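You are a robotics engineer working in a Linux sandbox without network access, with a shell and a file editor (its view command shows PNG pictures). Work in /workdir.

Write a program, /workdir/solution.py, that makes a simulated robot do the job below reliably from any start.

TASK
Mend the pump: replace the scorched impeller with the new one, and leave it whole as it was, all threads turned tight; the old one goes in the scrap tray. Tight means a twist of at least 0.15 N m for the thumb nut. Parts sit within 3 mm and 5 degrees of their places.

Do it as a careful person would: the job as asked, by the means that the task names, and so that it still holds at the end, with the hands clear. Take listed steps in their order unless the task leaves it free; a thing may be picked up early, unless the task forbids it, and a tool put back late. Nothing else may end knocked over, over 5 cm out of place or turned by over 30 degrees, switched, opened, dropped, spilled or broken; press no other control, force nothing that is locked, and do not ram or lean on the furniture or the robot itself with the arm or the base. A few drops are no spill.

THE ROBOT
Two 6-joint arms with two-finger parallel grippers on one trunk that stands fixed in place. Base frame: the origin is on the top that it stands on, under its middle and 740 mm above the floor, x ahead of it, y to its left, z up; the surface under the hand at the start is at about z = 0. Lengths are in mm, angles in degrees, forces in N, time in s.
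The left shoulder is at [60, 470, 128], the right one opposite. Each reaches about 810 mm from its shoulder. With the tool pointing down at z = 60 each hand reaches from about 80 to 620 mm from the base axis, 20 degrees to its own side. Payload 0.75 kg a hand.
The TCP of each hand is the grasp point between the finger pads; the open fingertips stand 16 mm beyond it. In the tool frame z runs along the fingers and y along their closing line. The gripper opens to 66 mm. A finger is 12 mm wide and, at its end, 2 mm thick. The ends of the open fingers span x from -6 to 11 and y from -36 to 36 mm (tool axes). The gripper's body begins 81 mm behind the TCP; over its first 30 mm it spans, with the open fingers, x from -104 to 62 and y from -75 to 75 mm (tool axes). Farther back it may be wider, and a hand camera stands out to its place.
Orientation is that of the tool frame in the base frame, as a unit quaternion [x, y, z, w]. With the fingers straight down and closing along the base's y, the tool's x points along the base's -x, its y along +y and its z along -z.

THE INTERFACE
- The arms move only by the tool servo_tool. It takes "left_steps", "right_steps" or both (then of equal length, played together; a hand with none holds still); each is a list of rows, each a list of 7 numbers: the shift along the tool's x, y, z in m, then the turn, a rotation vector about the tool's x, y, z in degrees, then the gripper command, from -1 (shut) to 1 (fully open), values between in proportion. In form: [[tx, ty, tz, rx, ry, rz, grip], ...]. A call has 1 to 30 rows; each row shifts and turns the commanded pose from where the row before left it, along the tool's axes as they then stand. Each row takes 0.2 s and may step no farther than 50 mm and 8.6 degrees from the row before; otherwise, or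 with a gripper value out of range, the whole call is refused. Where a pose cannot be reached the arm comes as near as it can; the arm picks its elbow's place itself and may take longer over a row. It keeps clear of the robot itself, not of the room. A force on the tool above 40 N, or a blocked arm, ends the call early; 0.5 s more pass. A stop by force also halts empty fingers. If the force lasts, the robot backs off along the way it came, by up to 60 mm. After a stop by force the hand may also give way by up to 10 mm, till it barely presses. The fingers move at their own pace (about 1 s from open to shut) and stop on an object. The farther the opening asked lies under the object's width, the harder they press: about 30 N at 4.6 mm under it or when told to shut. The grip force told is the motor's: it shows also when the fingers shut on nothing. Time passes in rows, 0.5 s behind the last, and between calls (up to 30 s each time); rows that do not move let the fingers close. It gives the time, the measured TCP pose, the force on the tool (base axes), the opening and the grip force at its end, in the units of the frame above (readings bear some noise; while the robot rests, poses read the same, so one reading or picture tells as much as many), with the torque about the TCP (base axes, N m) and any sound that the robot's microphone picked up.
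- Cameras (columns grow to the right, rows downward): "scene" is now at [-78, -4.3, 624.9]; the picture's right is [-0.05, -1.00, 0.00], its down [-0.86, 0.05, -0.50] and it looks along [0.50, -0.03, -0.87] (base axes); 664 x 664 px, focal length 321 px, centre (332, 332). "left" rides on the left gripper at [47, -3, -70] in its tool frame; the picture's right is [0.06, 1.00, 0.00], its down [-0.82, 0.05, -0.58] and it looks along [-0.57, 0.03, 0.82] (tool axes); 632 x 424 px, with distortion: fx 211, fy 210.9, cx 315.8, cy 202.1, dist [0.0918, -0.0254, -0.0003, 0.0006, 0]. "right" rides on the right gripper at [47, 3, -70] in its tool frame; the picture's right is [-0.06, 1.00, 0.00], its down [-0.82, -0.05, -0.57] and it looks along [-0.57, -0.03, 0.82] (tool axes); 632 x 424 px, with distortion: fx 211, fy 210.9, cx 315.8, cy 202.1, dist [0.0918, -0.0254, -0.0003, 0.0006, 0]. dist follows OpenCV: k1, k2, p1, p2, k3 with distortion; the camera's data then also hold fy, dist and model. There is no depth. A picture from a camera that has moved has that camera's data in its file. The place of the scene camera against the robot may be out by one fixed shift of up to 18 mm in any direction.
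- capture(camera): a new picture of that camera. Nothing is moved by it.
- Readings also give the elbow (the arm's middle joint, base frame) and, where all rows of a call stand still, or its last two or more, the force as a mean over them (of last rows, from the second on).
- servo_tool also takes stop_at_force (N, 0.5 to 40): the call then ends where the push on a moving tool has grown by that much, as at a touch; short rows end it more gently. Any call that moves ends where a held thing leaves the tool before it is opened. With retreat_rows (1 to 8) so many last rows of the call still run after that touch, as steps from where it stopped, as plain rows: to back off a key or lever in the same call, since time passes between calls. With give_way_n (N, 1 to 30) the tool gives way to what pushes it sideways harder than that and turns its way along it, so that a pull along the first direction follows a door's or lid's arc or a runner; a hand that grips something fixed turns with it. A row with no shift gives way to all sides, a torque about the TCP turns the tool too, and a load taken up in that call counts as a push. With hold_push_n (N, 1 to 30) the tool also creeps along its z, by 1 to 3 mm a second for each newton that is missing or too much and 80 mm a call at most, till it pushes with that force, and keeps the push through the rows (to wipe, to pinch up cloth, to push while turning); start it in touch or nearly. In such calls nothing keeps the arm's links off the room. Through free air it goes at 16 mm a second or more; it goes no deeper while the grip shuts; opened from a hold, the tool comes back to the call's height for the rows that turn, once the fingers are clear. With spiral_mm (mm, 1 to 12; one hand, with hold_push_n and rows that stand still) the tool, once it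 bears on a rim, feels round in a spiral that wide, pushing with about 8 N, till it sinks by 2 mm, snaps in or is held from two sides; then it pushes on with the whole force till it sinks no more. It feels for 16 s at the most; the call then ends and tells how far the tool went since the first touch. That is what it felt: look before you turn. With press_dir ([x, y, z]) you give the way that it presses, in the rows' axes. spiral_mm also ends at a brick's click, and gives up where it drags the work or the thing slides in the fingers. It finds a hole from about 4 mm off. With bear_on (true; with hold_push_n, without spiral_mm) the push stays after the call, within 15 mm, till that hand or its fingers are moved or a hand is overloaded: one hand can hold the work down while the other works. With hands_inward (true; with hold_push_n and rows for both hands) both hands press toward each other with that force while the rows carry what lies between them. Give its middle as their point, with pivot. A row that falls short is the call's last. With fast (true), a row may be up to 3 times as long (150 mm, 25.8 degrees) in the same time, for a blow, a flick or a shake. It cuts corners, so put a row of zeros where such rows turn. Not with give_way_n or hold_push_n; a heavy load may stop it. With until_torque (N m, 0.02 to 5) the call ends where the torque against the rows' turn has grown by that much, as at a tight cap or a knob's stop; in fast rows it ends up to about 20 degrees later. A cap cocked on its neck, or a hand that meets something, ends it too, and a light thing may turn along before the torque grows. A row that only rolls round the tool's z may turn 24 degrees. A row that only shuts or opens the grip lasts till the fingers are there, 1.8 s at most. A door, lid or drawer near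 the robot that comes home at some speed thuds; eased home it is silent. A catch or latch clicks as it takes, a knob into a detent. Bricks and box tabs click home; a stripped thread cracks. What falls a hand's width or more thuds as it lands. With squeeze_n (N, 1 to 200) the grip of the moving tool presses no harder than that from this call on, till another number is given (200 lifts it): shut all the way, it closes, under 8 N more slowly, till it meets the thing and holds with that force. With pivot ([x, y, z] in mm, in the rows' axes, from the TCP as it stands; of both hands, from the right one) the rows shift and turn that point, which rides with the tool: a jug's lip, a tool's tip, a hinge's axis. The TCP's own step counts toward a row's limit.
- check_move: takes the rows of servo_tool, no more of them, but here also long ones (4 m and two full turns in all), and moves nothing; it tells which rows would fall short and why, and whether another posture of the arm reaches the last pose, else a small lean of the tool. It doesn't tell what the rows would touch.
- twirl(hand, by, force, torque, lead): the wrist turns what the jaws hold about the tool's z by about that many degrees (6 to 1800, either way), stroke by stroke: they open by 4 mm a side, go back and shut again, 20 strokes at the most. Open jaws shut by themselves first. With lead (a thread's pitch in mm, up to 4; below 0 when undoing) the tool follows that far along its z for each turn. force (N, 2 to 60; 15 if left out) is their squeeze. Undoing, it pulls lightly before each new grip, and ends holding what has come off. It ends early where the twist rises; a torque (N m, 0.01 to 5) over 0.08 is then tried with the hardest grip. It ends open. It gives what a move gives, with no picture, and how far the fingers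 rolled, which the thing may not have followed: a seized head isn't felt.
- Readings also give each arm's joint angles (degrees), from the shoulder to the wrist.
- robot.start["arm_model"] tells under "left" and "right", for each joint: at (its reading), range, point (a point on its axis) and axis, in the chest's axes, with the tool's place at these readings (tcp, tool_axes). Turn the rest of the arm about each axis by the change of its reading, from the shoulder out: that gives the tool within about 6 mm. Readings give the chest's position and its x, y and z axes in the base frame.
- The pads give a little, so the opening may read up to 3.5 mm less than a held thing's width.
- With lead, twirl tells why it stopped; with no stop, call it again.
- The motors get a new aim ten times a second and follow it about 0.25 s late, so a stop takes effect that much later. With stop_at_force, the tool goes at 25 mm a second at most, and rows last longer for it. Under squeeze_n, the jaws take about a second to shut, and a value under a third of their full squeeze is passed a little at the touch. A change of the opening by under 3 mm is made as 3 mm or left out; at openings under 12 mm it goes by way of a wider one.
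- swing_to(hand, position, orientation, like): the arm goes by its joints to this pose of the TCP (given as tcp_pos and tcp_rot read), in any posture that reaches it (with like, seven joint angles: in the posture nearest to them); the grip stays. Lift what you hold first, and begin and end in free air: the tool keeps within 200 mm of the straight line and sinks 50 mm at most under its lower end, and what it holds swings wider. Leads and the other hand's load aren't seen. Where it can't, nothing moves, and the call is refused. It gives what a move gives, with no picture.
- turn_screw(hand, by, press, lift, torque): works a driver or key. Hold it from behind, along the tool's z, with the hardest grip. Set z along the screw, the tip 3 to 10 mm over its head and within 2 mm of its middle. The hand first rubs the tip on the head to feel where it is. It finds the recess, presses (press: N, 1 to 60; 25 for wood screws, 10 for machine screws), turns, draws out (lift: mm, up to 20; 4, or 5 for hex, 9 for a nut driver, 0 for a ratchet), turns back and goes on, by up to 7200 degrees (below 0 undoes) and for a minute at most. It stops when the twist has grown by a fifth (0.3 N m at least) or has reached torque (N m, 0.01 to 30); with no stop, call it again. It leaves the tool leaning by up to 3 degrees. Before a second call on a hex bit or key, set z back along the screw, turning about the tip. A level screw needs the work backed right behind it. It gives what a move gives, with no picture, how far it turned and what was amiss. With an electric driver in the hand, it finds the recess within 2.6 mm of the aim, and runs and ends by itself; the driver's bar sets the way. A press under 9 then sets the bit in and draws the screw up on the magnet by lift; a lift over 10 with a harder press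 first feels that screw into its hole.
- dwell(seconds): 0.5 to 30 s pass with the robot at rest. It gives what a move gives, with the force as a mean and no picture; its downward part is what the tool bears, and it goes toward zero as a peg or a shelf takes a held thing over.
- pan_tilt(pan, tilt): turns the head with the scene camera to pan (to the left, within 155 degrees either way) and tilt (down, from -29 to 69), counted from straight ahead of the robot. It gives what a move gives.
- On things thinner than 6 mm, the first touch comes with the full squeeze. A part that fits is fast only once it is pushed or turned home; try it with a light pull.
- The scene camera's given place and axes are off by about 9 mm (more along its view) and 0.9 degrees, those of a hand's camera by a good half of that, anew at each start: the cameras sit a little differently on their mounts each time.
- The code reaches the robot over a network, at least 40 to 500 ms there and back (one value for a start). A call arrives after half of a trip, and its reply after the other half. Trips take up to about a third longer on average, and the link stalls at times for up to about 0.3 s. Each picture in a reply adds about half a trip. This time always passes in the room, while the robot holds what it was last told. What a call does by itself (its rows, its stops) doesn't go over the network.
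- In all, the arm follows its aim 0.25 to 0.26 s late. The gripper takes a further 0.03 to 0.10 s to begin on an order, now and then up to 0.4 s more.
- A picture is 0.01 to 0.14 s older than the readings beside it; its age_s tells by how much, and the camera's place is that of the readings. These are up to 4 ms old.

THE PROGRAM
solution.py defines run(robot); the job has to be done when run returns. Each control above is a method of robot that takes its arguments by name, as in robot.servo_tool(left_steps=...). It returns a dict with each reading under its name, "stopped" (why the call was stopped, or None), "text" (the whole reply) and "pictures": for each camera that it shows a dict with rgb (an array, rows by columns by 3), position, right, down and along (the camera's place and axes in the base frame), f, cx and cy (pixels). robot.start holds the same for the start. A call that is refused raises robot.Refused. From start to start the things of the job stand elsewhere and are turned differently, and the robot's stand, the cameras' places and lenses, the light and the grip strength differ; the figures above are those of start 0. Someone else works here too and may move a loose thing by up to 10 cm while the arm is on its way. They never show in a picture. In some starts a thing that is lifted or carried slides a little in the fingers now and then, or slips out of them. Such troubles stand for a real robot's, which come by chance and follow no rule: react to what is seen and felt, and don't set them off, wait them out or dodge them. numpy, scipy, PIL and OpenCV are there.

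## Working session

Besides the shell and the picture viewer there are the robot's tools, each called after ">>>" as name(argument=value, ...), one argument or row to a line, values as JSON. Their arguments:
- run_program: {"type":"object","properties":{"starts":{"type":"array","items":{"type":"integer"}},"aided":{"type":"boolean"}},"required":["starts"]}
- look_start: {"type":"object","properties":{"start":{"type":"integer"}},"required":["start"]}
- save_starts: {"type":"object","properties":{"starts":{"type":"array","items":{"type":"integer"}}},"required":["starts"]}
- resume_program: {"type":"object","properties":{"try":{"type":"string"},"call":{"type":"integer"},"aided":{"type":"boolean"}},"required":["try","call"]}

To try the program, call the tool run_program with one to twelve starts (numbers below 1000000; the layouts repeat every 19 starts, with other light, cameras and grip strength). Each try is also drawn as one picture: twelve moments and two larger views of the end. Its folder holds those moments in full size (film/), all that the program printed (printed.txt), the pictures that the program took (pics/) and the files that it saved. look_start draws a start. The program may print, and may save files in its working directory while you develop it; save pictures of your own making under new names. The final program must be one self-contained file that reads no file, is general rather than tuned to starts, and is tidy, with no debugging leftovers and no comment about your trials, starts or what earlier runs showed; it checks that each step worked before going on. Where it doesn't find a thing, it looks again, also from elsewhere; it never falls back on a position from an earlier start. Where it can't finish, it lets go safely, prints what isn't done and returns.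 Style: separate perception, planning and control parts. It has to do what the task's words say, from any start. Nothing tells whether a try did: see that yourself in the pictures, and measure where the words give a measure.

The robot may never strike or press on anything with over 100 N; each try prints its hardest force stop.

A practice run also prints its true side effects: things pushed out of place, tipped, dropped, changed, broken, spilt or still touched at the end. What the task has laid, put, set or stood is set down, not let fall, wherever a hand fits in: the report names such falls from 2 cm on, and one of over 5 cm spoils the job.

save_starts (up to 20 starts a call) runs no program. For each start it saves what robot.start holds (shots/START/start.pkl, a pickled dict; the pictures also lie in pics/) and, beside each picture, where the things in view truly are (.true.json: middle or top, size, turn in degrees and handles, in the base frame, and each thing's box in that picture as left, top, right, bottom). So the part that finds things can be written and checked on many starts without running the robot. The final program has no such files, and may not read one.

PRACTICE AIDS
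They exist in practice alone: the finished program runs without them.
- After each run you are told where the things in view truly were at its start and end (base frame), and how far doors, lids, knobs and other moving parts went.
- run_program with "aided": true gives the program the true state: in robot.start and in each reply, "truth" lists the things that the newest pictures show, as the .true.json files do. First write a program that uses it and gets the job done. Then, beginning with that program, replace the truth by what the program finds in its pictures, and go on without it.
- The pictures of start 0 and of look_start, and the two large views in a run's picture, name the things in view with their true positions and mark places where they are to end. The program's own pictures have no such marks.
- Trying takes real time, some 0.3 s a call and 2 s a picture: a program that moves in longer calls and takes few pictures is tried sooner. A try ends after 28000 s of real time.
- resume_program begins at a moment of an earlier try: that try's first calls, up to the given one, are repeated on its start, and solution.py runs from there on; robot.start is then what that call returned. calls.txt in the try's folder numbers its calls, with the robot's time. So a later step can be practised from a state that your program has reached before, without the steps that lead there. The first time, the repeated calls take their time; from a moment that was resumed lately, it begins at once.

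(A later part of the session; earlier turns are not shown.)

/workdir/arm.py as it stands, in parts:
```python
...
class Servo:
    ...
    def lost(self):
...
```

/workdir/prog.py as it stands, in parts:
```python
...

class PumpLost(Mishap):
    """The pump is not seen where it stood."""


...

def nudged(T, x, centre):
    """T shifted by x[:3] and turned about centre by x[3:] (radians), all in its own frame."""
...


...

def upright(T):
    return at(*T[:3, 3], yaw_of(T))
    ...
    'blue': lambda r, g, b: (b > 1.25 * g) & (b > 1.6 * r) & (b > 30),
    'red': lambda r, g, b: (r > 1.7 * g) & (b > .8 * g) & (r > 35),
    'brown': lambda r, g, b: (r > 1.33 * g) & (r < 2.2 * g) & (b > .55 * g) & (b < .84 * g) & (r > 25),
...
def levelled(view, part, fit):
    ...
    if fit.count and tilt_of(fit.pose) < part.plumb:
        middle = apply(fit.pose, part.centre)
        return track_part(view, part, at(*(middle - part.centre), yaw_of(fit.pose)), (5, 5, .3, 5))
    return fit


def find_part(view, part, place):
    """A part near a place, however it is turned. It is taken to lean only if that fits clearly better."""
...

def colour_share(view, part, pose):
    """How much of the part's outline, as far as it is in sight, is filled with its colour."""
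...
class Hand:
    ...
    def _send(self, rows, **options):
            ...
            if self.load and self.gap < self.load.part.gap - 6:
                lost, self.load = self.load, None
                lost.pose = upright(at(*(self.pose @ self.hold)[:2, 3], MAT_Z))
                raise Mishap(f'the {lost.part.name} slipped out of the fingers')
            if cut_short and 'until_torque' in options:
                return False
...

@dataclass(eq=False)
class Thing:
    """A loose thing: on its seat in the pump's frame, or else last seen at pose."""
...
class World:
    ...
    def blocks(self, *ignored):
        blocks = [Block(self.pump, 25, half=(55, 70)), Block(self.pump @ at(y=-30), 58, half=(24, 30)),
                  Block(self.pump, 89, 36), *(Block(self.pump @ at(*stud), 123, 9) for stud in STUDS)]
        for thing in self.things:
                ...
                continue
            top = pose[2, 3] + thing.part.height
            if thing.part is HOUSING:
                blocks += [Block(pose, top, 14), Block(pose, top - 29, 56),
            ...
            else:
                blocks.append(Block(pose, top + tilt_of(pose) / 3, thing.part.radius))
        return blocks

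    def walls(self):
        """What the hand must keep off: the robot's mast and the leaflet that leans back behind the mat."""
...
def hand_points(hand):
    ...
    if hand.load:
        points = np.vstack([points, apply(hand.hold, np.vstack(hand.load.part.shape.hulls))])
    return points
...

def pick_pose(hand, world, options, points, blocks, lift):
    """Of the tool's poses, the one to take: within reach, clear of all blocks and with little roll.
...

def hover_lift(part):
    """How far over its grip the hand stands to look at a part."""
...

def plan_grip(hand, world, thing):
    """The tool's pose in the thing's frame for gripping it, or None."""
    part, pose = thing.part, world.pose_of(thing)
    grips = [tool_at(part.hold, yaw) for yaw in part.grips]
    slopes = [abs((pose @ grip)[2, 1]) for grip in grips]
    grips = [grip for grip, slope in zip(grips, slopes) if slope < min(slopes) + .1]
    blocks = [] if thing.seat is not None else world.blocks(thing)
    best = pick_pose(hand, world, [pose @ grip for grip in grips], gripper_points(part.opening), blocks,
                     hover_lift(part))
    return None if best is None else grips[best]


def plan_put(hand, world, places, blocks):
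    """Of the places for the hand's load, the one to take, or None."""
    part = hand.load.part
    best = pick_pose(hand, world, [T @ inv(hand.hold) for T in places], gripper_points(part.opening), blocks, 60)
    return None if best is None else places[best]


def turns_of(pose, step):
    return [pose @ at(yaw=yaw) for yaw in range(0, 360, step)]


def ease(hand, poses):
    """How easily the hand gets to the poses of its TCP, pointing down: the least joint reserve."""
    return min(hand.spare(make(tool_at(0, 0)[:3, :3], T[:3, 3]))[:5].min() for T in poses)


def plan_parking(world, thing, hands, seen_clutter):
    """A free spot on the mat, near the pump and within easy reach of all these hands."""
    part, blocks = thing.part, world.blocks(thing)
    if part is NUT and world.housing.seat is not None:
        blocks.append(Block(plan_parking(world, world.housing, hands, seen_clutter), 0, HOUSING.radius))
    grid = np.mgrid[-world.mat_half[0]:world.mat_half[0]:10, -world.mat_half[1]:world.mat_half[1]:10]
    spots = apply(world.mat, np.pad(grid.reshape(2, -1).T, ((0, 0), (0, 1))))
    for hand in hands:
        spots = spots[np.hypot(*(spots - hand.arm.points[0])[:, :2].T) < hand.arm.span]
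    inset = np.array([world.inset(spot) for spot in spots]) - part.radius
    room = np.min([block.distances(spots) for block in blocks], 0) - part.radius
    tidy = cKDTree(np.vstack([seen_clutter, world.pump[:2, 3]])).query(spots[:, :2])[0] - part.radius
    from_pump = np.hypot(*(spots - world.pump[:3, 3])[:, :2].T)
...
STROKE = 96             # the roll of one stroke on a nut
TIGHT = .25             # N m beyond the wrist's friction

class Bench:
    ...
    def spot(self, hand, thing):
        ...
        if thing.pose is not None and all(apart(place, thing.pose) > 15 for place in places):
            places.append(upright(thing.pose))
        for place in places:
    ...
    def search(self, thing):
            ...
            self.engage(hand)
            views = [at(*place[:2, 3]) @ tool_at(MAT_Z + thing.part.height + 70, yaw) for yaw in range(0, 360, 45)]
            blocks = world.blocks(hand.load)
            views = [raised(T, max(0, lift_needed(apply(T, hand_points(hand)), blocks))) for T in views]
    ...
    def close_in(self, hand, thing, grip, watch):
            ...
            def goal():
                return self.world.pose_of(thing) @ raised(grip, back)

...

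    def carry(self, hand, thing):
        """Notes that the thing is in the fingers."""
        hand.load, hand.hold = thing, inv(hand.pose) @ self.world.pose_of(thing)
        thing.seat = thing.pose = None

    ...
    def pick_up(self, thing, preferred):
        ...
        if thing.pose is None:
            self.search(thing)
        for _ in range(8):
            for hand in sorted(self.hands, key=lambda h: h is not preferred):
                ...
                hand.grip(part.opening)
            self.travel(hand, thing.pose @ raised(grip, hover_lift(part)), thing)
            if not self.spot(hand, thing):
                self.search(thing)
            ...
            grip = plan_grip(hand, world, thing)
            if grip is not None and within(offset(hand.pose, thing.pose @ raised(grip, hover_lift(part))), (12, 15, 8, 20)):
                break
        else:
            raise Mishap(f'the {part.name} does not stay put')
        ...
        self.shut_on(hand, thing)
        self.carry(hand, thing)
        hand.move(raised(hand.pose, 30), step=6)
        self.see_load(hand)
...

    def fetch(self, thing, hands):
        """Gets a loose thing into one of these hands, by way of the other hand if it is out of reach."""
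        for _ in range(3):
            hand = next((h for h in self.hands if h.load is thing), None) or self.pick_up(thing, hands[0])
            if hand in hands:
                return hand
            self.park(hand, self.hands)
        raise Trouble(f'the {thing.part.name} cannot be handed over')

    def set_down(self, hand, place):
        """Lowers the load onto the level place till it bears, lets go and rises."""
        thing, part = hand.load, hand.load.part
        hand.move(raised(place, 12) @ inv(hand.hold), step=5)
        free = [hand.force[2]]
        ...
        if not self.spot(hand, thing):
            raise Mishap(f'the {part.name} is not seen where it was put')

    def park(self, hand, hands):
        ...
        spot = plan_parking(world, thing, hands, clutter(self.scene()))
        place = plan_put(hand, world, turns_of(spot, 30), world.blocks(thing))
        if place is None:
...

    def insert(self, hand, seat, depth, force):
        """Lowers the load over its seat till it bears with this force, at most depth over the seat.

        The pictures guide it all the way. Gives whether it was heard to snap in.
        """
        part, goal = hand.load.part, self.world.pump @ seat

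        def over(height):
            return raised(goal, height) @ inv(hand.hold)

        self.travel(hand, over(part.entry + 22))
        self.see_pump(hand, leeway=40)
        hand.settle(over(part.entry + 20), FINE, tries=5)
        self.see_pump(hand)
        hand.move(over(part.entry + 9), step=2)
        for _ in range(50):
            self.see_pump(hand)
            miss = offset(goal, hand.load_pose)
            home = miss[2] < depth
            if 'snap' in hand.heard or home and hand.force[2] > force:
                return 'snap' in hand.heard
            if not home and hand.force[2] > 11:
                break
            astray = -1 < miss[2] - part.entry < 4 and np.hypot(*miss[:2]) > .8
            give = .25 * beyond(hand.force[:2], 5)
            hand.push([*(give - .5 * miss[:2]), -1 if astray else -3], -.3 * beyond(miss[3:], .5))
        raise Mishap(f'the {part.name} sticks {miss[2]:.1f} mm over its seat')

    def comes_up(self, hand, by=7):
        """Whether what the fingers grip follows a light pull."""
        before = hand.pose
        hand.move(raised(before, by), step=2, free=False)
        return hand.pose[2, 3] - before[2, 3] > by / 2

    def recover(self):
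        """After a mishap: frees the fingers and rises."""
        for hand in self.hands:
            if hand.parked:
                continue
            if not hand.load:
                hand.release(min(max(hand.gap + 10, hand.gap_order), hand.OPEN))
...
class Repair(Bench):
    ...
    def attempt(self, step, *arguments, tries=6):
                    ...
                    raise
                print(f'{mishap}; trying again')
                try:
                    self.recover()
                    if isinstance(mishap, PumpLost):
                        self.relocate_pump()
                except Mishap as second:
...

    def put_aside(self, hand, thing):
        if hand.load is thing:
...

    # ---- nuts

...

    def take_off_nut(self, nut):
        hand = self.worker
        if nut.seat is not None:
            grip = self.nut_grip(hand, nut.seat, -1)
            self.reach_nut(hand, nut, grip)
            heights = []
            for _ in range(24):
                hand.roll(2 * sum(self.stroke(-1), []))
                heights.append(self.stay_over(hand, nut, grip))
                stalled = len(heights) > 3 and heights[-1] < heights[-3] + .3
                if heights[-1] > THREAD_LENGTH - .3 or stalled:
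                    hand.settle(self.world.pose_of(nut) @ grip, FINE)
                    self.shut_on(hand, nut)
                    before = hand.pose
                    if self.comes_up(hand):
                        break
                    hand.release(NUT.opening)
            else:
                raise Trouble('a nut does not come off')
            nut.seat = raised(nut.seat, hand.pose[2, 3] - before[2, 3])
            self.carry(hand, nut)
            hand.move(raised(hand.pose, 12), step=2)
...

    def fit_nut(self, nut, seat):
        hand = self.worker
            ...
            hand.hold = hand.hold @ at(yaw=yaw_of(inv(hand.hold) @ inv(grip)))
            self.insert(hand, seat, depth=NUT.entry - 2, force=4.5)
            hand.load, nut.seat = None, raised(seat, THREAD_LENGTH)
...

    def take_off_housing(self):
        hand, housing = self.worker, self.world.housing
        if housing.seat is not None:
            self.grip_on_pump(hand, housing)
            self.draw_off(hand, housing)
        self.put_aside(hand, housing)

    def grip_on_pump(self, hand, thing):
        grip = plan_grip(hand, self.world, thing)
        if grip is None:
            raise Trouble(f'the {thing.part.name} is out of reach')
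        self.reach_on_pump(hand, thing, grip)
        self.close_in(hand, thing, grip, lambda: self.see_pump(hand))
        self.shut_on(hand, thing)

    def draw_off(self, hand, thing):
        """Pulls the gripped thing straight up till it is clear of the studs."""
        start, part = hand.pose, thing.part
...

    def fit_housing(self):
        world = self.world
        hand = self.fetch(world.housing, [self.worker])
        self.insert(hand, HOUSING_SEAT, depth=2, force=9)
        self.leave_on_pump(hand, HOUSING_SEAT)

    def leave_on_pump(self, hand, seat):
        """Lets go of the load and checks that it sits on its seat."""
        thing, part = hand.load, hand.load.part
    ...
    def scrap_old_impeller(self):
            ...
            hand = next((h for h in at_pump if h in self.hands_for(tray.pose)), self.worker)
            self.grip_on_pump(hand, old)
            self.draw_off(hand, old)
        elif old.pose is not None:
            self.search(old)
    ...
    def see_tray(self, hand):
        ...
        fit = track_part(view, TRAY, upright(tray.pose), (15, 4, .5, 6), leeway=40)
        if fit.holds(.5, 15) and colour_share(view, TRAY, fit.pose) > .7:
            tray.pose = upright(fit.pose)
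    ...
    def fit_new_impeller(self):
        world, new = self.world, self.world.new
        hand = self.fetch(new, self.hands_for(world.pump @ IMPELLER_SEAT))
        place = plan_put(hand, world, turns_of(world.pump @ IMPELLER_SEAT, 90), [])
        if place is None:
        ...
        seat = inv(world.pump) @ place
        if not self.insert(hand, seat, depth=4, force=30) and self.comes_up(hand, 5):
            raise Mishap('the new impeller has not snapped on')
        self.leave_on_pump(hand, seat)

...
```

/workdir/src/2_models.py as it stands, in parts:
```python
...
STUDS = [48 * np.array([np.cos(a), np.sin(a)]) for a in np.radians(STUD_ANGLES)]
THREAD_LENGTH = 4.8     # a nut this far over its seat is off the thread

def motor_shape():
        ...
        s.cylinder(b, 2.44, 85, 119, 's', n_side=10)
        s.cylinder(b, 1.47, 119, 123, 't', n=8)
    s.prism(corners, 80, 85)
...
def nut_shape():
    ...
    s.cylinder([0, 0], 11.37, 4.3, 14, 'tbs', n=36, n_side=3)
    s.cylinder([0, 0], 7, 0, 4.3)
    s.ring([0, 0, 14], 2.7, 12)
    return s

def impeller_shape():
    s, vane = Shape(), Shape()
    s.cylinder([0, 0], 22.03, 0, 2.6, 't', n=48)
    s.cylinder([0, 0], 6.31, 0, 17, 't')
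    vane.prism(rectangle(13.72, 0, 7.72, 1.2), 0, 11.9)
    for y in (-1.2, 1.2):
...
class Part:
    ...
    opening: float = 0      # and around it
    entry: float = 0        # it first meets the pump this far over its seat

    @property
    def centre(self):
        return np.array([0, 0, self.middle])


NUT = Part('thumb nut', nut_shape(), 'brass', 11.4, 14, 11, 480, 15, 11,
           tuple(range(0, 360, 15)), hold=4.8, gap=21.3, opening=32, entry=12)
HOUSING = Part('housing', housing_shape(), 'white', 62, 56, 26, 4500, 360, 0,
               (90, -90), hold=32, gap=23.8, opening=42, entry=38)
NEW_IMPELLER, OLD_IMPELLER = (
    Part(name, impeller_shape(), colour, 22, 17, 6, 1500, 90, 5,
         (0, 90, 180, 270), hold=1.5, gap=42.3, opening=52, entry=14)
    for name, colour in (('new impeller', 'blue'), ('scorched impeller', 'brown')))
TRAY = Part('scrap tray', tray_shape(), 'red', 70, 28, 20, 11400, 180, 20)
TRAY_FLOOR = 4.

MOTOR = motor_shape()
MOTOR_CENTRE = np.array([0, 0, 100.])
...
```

View /workdir/v/a.png

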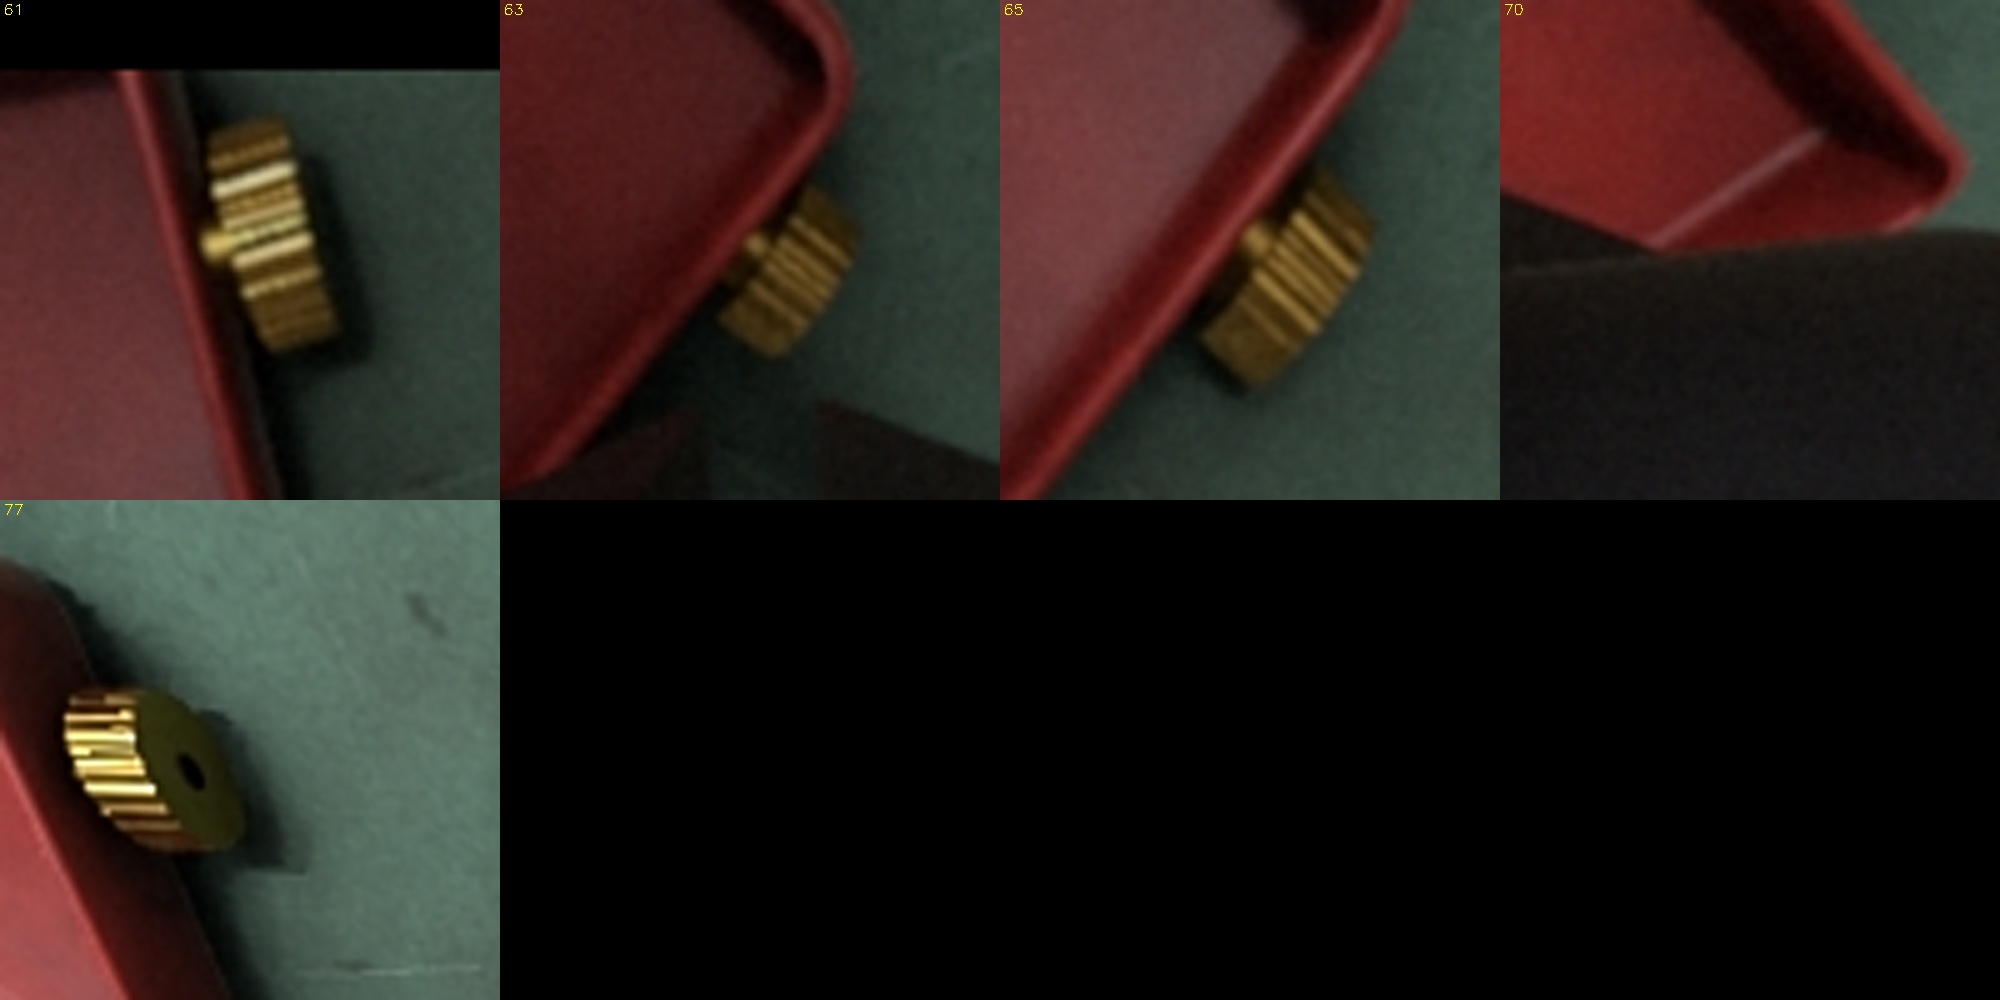

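```bash
cd /workdir && python - <<'E'
from ed import *
# ---------------- geometry
sub('1_geometry.py','''def nudged(T, x, centre):''','''def backed(T, distance):
    """The tool drawn back along its fingers."""
    return T @ at(z=-distance)


def pitched(angle):
    return make(rot([0, np.radians(angle), 0]), 0)


def nudged(T, x, centre):''')
sub('1_geometry.py','''def upright(T):''','''def skew_of(grip):
    """By how much a grip (or a hold) differs from one that comes straight down on a thing."""
    return 180 - tilt_of(grip)


def upright(T):''')
# ---------------- models
sub('2_models.py','''THREAD_LENGTH = 4.8 ''','''STUD_TOP = 123.
THREAD_LENGTH = 4.8 ''')
sub('2_models.py','''s.cylinder(b, 1.47, 119, 123, 't', n=8)''','''s.cylinder(b, 1.47, 119, STUD_TOP, 't', n=8)''')
sub('2_models.py','''    s.cylinder([0, 0], 7, 0, 4.3)
    s.ring([0, 0, 14], 2.7, 12)
''','''    s.cylinder([0, 0], 7, 0, 4.3, 'bs', n=22, n_side=2)
    for z in (0, 14):
        s.ring([0, 0, z], 2.7, 12)
''')
sub('2_models.py','''    s.cylinder([0, 0], 22.03, 0, 2.6, 't', n=48)
    s.cylinder([0, 0], 6.31, 0, 17, 't')
''','''    s.cylinder([0, 0], 22.03, 0, 2.5, 'fb', n=48)
    s.cylinder([0, 0], 7.4, 0, 15.8, 't', n=24)
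    s.cylinder([0, 0], 6.31, 0, 17, 't')
''')
sub('2_models.py','''    entry: float = 0        # it first meets the pump this far over its seat

    @property
    def centre(self):
        return np.array([0, 0, self.middle])
''','''    entry: float = 0        # it first meets the pump this far over its seat
    falls: tuple = ()       # the tilts at which it may lie after a fall, each with a turn about its axis

    @property
    def centre(self):
        return np.array([0, 0, self.middle])

    @property
    def hull(self):
        return np.vstack(self.shape.hulls)

    def laid(self, T, level=MAT_Z):
        """T raised or lowered till the part lies on the level."""
        return raised(T, level - apply(T, self.hull)[:, 2].min())

    def stood(self, T):
        """T made upright about the part's centre."""
        return at(*(apply(T, self.centre) - self.centre), yaw_of(T))
''')
sub('2_models.py','''hold=4.8, gap=21.3, opening=32, entry=12)''','''hold=4.8, gap=21.3, opening=32, entry=12,
           falls=((45, 0), (90, 0), (180, 0)))''')
sub('2_models.py','''hold=1.5, gap=42.3, opening=52, entry=14)''','''hold=1.5, gap=42.3, opening=52, entry=14,
         falls=((92, 0), (122, 45), (153, 45), (162, 0), (180, 0)))''')
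# ---------------- perception
sub('3_perception.py','''(r > 1.7 * g) & (b > .8 * g) & (r > 35)''','''(r > 1.35 * g) & (b > .82 * g) & (r > 30)''')
sub('3_perception.py','''        middle = apply(fit.pose, part.centre)
        return track_part(view, part, at(*(middle - part.centre), yaw_of(fit.pose)), (5, 5, .3, 5))
''','''        return track_part(view, part, part.stood(fit.pose), (5, 5, .3, 5))
''')
block('3_perception.py','def find_part(view, part, place):','def colour_share','''def fallen_poses(view, part, place):
    """The ways in which the part may lie on the mat after a fall, in the line of sight to the place."""
    pixel, poses = view.project(apply(place, part.centre)), []
    for (tilt, spin), yaw in itertools.product(part.falls, range(0, 360, 15)):
        T = part.laid(at(yaw=yaw) @ pitched(tilt) @ at(yaw=spin))
        middle = apply(T, part.centre)
        poses.append(shifted(T, view.on_level(pixel, middle[2])[0] - middle))
    return poses


def find_part(view, part, place):
    """A part near a place, however it lies. It is taken to stand upright unless another pose fits clearly better."""
    def best_fit(poses, tilt, keep):
        return best_of(fit_edges([(view, part.shape)], T, part.centre, (10, 10, tilt, 15), (6, 5, 4, 3, 2, 1.5))
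                       for T in slide(view, part.shape, poses, part.centre, 30, keep))

    places = along_sight(view, place, part.centre, (-6, 2, 10))
    best = best_fit([T @ at(yaw=yaw) for T in places for yaw in range(0, part.symmetry, 6)], 1, 6)
    if best.count and not best.holds(.82):
        turns = [at(yaw=yaw_of(inv(place) @ best.pose) + yaw) for yaw in (-12, -6, 0, 6, 12)]
        leans = np.vstack([circle(np.radians(angle), n) for angle, n in ((3, 4), (8, 6), (16, 8), (28, 10))])
        leaning = best_fit([nudged(T @ turn, np.r_[0, 0, 0, lean], part.centre)
                            for T in places[:2] for turn in turns for lean in leans], 12, 6)
        if leaning.count and leaning.count > best.count * (1 + tilt_of(leaning.pose) / 100):
            best = leaning
    if not best.holds(.92):
        fallen = best_fit(fallen_poses(view, part, place), 8, 16)
        if fallen.count * fallen.share > 1.15 * best.count * best.share:
            best = fallen
    return levelled(view, part, best)


''')
# ---------------- control
sub('4_control.py','''                lost, self.load = self.load, None
                lost.pose = upright(at(*(self.pose @ self.hold)[:2, 3], MAT_Z))
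                raise Mishap(f'the {lost.part.name} slipped out of the fingers')
''','''                lost, self.load = self.load, None
                lost.pose = self.pose @ self.hold
                raise Slip(lost)
''')
sub('1_geometry.py','''class PumpLost(Mishap):''','''class Slip(Mishap):
    """A thing has left the fingers."""

    def __init__(self, thing):
        super().__init__(f'the {thing.part.name} slipped out of the fingers')
        self.thing = thing


class PumpLost(Mishap):''')
# ---------------- planning
sub('5_planning.py','''Block(self.pump @ at(*stud), 123, 9)''','''Block(self.pump @ at(*stud), STUD_TOP, 9)''')
sub('5_planning.py','''            top = pose[2, 3] + thing.part.height
''','''            top = apply(pose, thing.part.hull)[:, 2].max()
''')
sub('5_planning.py','''Block(pose, top + tilt_of(pose) / 3, thing.part.radius)''','''Block(thing.part.stood(pose), top, thing.part.radius)''')
sub('5_planning.py','''    def walls(self):''','''    def landing(self, thing):
        """Where a thing comes down if it falls straight from its pose."""
        place = thing.part.stood(thing.pose)
        tops = [block.top for block in self.blocks(thing) if block.distances(place[None, :3, 3])[0] < 0]
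        return at(*place[:2, 3], min(max(tops, default=MAT_Z), place[2, 3]))

    def walls(self):''')
sub('5_planning.py','''np.vstack(hand.load.part.shape.hulls)''','''hand.load.part.hull''')
block('5_planning.py','def pick_pose(','def hover_lift','''def clears_mat(tool, gap):
    """Whether the hand keeps off the mat, even if it leans a few degrees more than is known."""
    points = gripper_points(gap)
    return bool(np.all(apply(tool, points)[:, 2] > MAT_Z - 2 + .13 * (TIP - points[:, 2])))


def pick_pose(hand, world, options, points, blocks, lift, extra_costs=None):
    """Of the tool's poses, the one to take: within reach, clear of all blocks and with little roll.

    It has to be within reach when drawn back by lift, too. Gives its index, or None.
    """
    def cost(i):
        T = options[i]
        room = min(clearance(apply(backed(T, h), points), blocks + walls) for h in (0, lift))
        extra = extra_costs[i] if extra_costs else 0
        return 30 * max(0, 18 - room) + hand.roll_to(T) / 3 + 3 * max(0, 25 - hand.spare(T)[5]) + extra

    walls = world.walls()
    usable = [i for i, T in enumerate(options)
              if hand.reaches(T, backed(T, lift)) and clearance(apply(T, points), walls) > 0]
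    return min(usable, key=cost, default=None)


''')
block('5_planning.py','def plan_grip(','def turns_of','''def plan_grip(hand, world, thing):
    """The tool's pose in the thing's frame for gripping it, or None.

    A thing that has fallen over is gripped across its waist, as far from its top side as there is room.
    """
    part, pose = thing.part, world.pose_of(thing)
    grips = [tool_at(part.hold, yaw) for yaw in part.grips]
    if tilt_of(pose) > FALLEN:
        grips = [at(z=part.hold + 4, yaw=yaw) @ pitched(pitch) @ tool_at(-4, 0)
                 for yaw in range(0, 360, 15) for pitch in range(-180, 180, 10)]
    slopes = [abs((pose @ grip)[2, 1]) for grip in grips]
    least = min(slopes)
    grips = [grip for grip, slope in zip(grips, slopes) if slope < least + .1]
    if tilt_of(pose) > FALLEN:
        grips = [grip for grip in grips if clears_mat(part.laid(pose) @ grip, part.opening)]
    blocks = [] if thing.seat is not None else world.blocks(thing)
    best = pick_pose(hand, world, [pose @ grip for grip in grips], gripper_points(part.opening), blocks,
                     hover_lift(part), [4 * skew_of(grip) for grip in grips])
    return None if best is None else grips[best]


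def plan_put(hand, world, places, blocks):
    """Of the places for the hand's load, the one to take, or None."""
    part = hand.load.part
    best = pick_pose(hand, world, [T @ inv(hand.hold) for T in places], gripper_points(part.opening), blocks, 60)
    return None if best is None else places[best]


def plan_set_down(hand, world, spot, blocks):
    """How to put the load on a spot of the mat: upright, or as nearly so as the hand can turn it. Or None."""
    part, grip = hand.load.part, inv(hand.hold)
    for lean in np.arange(0, max(skew_of(grip), 1), 5):
        leaning = part.laid(make(rot(np.radians(lean) * unit(np.cross([0, 0, 1], grip[:3, 2]) + 1e-9)), 0), 0)
        if skew_of(grip) < FALLEN or clears_mat(spot @ leaning @ grip, part.opening):
            place = plan_put(hand, world, [T @ leaning for T in turns_of(spot, 30)], blocks)
            if place is not None:
                return place
    return None


def plan_push(part, miss, force, home):
    """The next shift and turn of a load on its way down to a seat, which it misses by this offset.

    Where it bears on a rim it is kept there lightly and drawn across the middle, till it drops in.
    """
    bears = force[2] > TOUCH
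    if miss[2] < part.entry - 5:
        sideways = .3 * beyond(force[:2], 3)
    else:
        sideways = .4 * beyond(force[:2], 5) - (unit(miss[:2]) if bears else .5 * miss[:2])
    if home:
        down = 3 if force[2] < 20 else 1.5
    elif bears:
        down = np.clip(.4 * (2.5 * TOUCH - force[2]), -2, 1.5)
    else:
        down = 1 if -1 < miss[2] - part.entry < 4 and np.hypot(*miss[:2]) > .8 else 3
    return [*sideways, -down], -.3 * beyond(miss[3:], .5)


''')
sub('5_planning.py','''@dataclass(eq=False)
class Thing:''','''FALLEN = 35             # a thing that leans by more has fallen over
TOUCH = 2.5             # N beyond the arm's friction


@dataclass(eq=False)
class Thing:''')
# ---------------- job
sub('6_job.py','''TIGHT = .25 ''','''SNAG = 9                # a pull of so many N is more than a loose part takes
TIGHT = .25 ''')
sub('6_job.py','''places.append(upright(thing.pose))''','''places.append(part.stood(thing.pose))''')
sub('6_job.py','''            views = [at(*place[:2, 3]) @ tool_at(MAT_Z + thing.part.height + 70, yaw) for yaw in range(0, 360, 45)]
''','''            height = MAT_Z + thing.part.height + 55 + thing.part.radius
            views = [at(*place[:2, 3]) @ tool_at(height, yaw) for yaw in range(0, 360, 45)]
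''')
sub('6_job.py','''self.world.pose_of(thing) @ raised(grip, back)''','''self.world.pose_of(thing) @ backed(grip, back)''')
sub('6_job.py','''    def carry(self, hand, thing):
        """Notes that the thing is in the fingers."""
        hand.load, hand.hold = thing, inv(hand.pose) @ self.world.pose_of(thing)
''','''    def carry(self, hand, thing, tool):
        """Notes that the thing is in the fingers, which gripped it at this pose of the tool."""
        hand.load, hand.hold = thing, inv(tool) @ self.world.pose_of(thing)
''')
sub('6_job.py','''            self.travel(hand, thing.pose @ raised(grip, hover_lift(part)), thing)
''','''            self.travel(hand, thing.pose @ backed(grip, hover_lift(part)), thing)
''')
sub('6_job.py','''            if grip is not None and within(offset(hand.pose, thing.pose @ raised(grip, hover_lift(part))), (12, 15, 8, 20)):
                break
''','''            if grip is not None and within(offset(backed(hand.pose, -hover_lift(part)), thing.pose @ grip),
                                           (12, 15, 14, 20)):
                break
''')
sub('6_job.py','''        self.carry(hand, thing)
        hand.move(raised(hand.pose, 30), step=6)''','''        self.carry(hand, thing, hand.pose)
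        hand.move(raised(hand.pose, 30), step=6)''')
block('6_job.py','    def fetch(','    def set_down','''    def fetch(self, thing, hands):
        """Gets a loose thing into one of these hands, gripped from its top.

        It is put down and taken anew if it has to be turned up, or handed over by the other hand.
        """
        for _ in range(8):
            hand = next((h for h in self.hands if h.load is thing), None) or self.pick_up(thing, hands[0])
            if hand in hands and skew_of(hand.hold) < 20:
                return hand
            self.park(hand, [hand] if hand in hands else self.hands)
        raise Trouble(f'the {thing.part.name} cannot be taken by its top')

''')
sub('6_job.py','''"""Lowers the load onto the level place till it bears, lets go and rises."""''','''"""Lowers the load onto its place till it bears, lets go, rises and sees how it lies."""''')
sub('6_job.py','''            raise Mishap(f'the {part.name} is not seen where it was put')
''','''            self.search(thing)
''')
sub('6_job.py','''plan_put(hand, world, turns_of(spot, 30), world.blocks(thing))''','''plan_set_down(hand, world, spot, world.blocks(thing))''')
block('6_job.py','    def insert(','    def recover','''    def insert(self, hand, seat, depth, force):
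        """Lowers the load till it snaps in, or bears with this force at most depth over its seat.

        The pictures guide it all the way.
        """
        part, goal = hand.load.part, self.world.pump @ seat

        def over(height):
            return raised(goal, height) @ inv(hand.hold)

        self.travel(hand, over(part.entry + 22))
        self.see_pump(hand, leeway=40)
        hand.settle(over(part.entry + 20), FINE, tries=5)
        self.see_pump(hand)
        hand.move(over(part.entry + 9), step=2)
        friction, stalls = [hand.force[2]], 0
        for _ in range(80):
            self.see_pump(hand)
            miss = offset(goal, hand.load_pose)
            if miss[2] > part.entry + 2:
                friction.append(hand.force[2])
            push, home = hand.force - [0, 0, np.median(friction)], miss[2] < depth
            if home and (push[2] > force or 'snap' in hand.heard):
                return
            stalls += not home and push[2] > TOUCH
            if stalls > 24:
                break
            hand.push(*plan_push(part, miss, push, home))
        raise Mishap(f'the {part.name} sticks {miss[2]:.1f} mm over its seat')

    def draw_off(self, hand, thing, limit):
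        """Pulls the gripped thing up, with limit N at most, till it is clear of the studs.

        If it holds fast it is let go on its seat. Gives whether it came off.
        """
        start, seat = hand.pose, thing.seat
        for _ in range(40):
            way = offset(start, hand.pose)
            if -hand.force[2] > (limit if way[2] < 4 else SNAG):
                break
            if way[2] > 4 and not hand.load:
                self.carry(hand, thing, start)
            if seat[2, 3] + way[2] > STUD_TOP + 5:
                self.see_load(hand)
                return True
            hand.push([*(.3 * beyond(hand.force[:2], 3) - .4 * way[:2]), 4 if hand.load else 2.5])
        hand.move(start, step=3, free=False)
        hand.release(thing.part.opening)
        thing.seat = seat
        return False

''')
sub('6_job.py','''                print(f'{mishap}; trying again')
                try:
''','''                print(f'{mishap}; trying again')
                if isinstance(mishap, Slip):
                    mishap.thing.pose = self.world.landing(mishap.thing)
                try:
''')
block('6_job.py','    def put_aside(','    # ---- nuts','''    def put_aside(self, thing):
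        self.park(self.fetch(thing, [self.worker]), [self.worker])

''')
block('6_job.py','    def take_off_nut(','    def fit_nut','''    def take_off_nut(self, nut):
        """Undoes the nut till it rises no more, lifts it off and parks it."""
        hand = self.worker
        if nut.seat is not None:
            grip = self.nut_grip(hand, nut.seat, -1)
            self.reach_nut(hand, nut, grip)
            heights = []
            for _ in range(30):
                hand.roll(2 * sum(self.stroke(-1), []))
                heights.append(self.stay_over(hand, nut, grip))
                if len(heights) > 2 and heights[-1] < heights[-3] + .3:
                    hand.settle(self.world.pose_of(nut) @ grip, FINE)
                    self.shut_on(hand, nut)
                    if self.draw_off(hand, nut, SNAG):
                        break
                    heights.clear()
            else:
                raise Trouble('a nut does not come off')
        self.put_aside(nut)

''')
sub('6_job.py','''depth=NUT.entry - 2, force=4.5)''','''depth=THREAD_LENGTH + 2, force=3)''')
block('6_job.py','    def take_off_housing(','    def fit_housing','''    def take_off_housing(self):
        housing = self.world.housing
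        if housing.seat is not None:
            self.take_from_pump(self.worker, housing, 16)
        self.put_aside(housing)

    def take_from_pump(self, hand, thing, limit):
        grip = plan_grip(hand, self.world, thing)
        if grip is None:
            raise Trouble(f'the {thing.part.name} is out of reach')
        self.reach_on_pump(hand, thing, grip)
        self.close_in(hand, thing, grip, lambda: self.see_pump(hand))
        self.shut_on(hand, thing)
        if not self.draw_off(hand, thing, limit):
            raise Mishap(f'the {thing.part.name} does not come off')

''')
block('6_job.py','    def fit_housing(','    def leave_on_pump','''    def fit_housing(self):
        hand, housing = self.worker, self.world.housing
        if housing.seat is not None:
            self.take_from_pump(hand, housing, 16)
        self.insert(self.fetch(housing, [hand]), HOUSING_SEAT, depth=2, force=7.5)
        self.leave_on_pump(hand, HOUSING_SEAT)

''')
sub('6_job.py','''            self.grip_on_pump(hand, old)
            self.draw_off(hand, old)
''','''            self.take_from_pump(hand, old, 32)
''')
sub('6_job.py','''colour_share(view, TRAY, fit.pose) > .7''','''colour_share(view, TRAY, fit.pose) > .5''')
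sub('6_job.py','''        hand = self.fetch(new, self.hands_for(world.pump @ IMPELLER_SEAT))
''','''        if new.seat is not None:
            self.take_from_pump(self.worker, new, 32)
        hand = self.fetch(new, self.hands_for(world.pump @ IMPELLER_SEAT))
''')
sub('6_job.py','''        if not self.insert(hand, seat, depth=4, force=30) and self.comes_up(hand, 5):
            raise Mishap('the new impeller has not snapped on')
''','''        self.insert(hand, seat, depth=4, force=30)
''')
E
./mk.sh devrun.py cfg.py && python -c "import prog" && grep -n "comes_up\|grip_on_pump" prog.py
cat > t22.py <<'E'
# offline find_part on all logged spot pictures
import lv,glob,os,sys,numpy as np,prog as P,time
np.set_printoptions(precision=2,suppress=True,linewidth=200)
PARTS={p.name:p for p in (P.NUT,P.HOUSING,P.NEW_IMPELLER,P.OLD_IMPELLER,P.TRAY)}
for d in sorted(sum((glob.glob('runs/'+a) for a in sys.argv[1:]),[])):
    run=os.path.basename(d);L=lv.load(run);n=0;t0=time.time()
    for i,l in enumerate(L):
        fs=[f for f in l['fits'] if f['kind']=='find']
        if not fs or l['cam']=='scene': continue
        part=PARTS[fs[0]['name']];v=lv.getview(l)
        if l['hold'] is not None: continue
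        ts=[t for t in l['truth'] if t['name'].endswith(part.name) and 'centre' in t and t['centre'][2]<80]
        for t in ts:
            c=np.array(t['centre'],float)
            if not v.shows(v.project(c)[None],25)[0] or v.depth(c)>200: continue
            pl=[T for T in P.colour_places(v,part) if P.apart(T,P.at(*c))<35]
            if not pl: print(run,i,part.name,'no colour place',c,round(v.depth(c)));continue
            f=P.find_part(v,part,min(pl,key=lambda T:P.apart(T,P.at(*c))));n+=1
            if not f.holds(.6) or abs(P.tilt_of(f.pose)-t['tilt'])>7 or t['tilt']>35:
                print(run,i,part.name,'share %.2f %d'%(f.share,f.count),'tilt %.0f'%P.tilt_of(f.pose),'axis',f.pose[:3,2],'true',t['tilt'],P.apply(f.pose,[0,0,part.height/2])-c,'depth',round(v.depth(c)),'col %.2f'%P.colour_share(v,part,f.pose),flush=True)
    print(run,n,'finds',round(time.time()-t0),'s',flush=True)
E
(python t22.py '022_start2*' > o1.txt &  python t22.py '022_start3*' > o2.txt; wait); cat o1.txt o2.txt
```

```text
022_start20 10 finds 6 s
022_start22 16 finds 5 s
022_start23 13 finds 8 s
022_start27 61 thumb nut no colour place [240. 209.  18.] 160
022_start27 13 finds 10 s
022_start28 12 finds 9 s
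022_start29 16 finds 10 s
022_start32 0 finds 0 s
022_start33 14 finds 10 s
022_start34 61 thumb nut share 0.76 65 tilt 86 axis [ 0.09 -0.99  0.08] true 90 [-0.92  6.53  3.51] depth 153 col 0.56
022_start34 63 thumb nut share 0.67 55 tilt 82 axis [-0.03  0.99  0.14] true 90 [-1.38  4.53  1.14] depth 158 col 0.72
022_start34 65 thumb nut share 0.72 62 tilt 83 axis [-0.07  0.99  0.13] true 90 [-0.58  3.88  2.36] depth 141 col 0.75
022_start34 9 finds 4 s
022_start35 4 finds 3 s
022_start36 63 thumb nut share 0.85 58 tilt 24 axis [ 0.41 -0.03  0.91] true 0 [-2.42  5.73 -0.57] depth 133 col 0.93
022_start36 16 finds 12 s
022_start37 14 finds 8 s
```

```bash
cd /workdir; ls; wc -l src/*; cat cfg.py; cat mk.sh
```

```text
F.pkl
G.pkl
G7.pkl
G9.pkl
X6.pkl
arm.py
base.py
build.sh
cfg.py
col.pkl
common.py
dev.py
devrun.py
ed.py
exp1.py
exp10.py
exp11.py
exp12.py
exp13.py
exp14.py
exp2.py
exp3.py
exp4.py
exp5.py
exp6.py
exp7.py
exp8.py
exp9.py
fit1.py
fit2.py
fit3.py
fit4.py
fit5.py
fit6.py
fit7.py
fit8.py
fit9.py
g1.py
hand.py
ins.pkl
ins.sh
kin.py
logview.py
lv.py
mk.sh
models.py
mont.py
o1.txt
o2.txt
pics
plot.py
plot2.py
pm.py
poses6.pkl
prog.py
reg1.py
reg2.py
runs
shots
solution.py
src
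src_021
src_022
start0
t1.py
t10.py
t11.py
t12.py
t13.py
t14.py
t15.py
t16.py
t17.py
t18.py
t19.py
t2.py
t20.py
t21.py
t22.py
t3.py
t4.py
t5.py
t6.py
t7.py
t8.py
t9.py
tr.sh
tt.py
v
vis.py
  147 src/1_geometry.py
  241 src/2_models.py
  330 src/3_perception.py
  250 src/4_control.py
  265 src/5_planning.py
  640 src/6_job.py
 1873 total
RESUME, LAST, TRIES, LEAVE = None, 99, 6, True
#!/bin/bash
# mk.sh [extra files]: prog.py is the bare program, solution.py the program plus extras
cat /workdir/src/[1-9]_*.py > /workdir/prog.py
cat /workdir/prog.py "$@" > /workdir/solution.py
```

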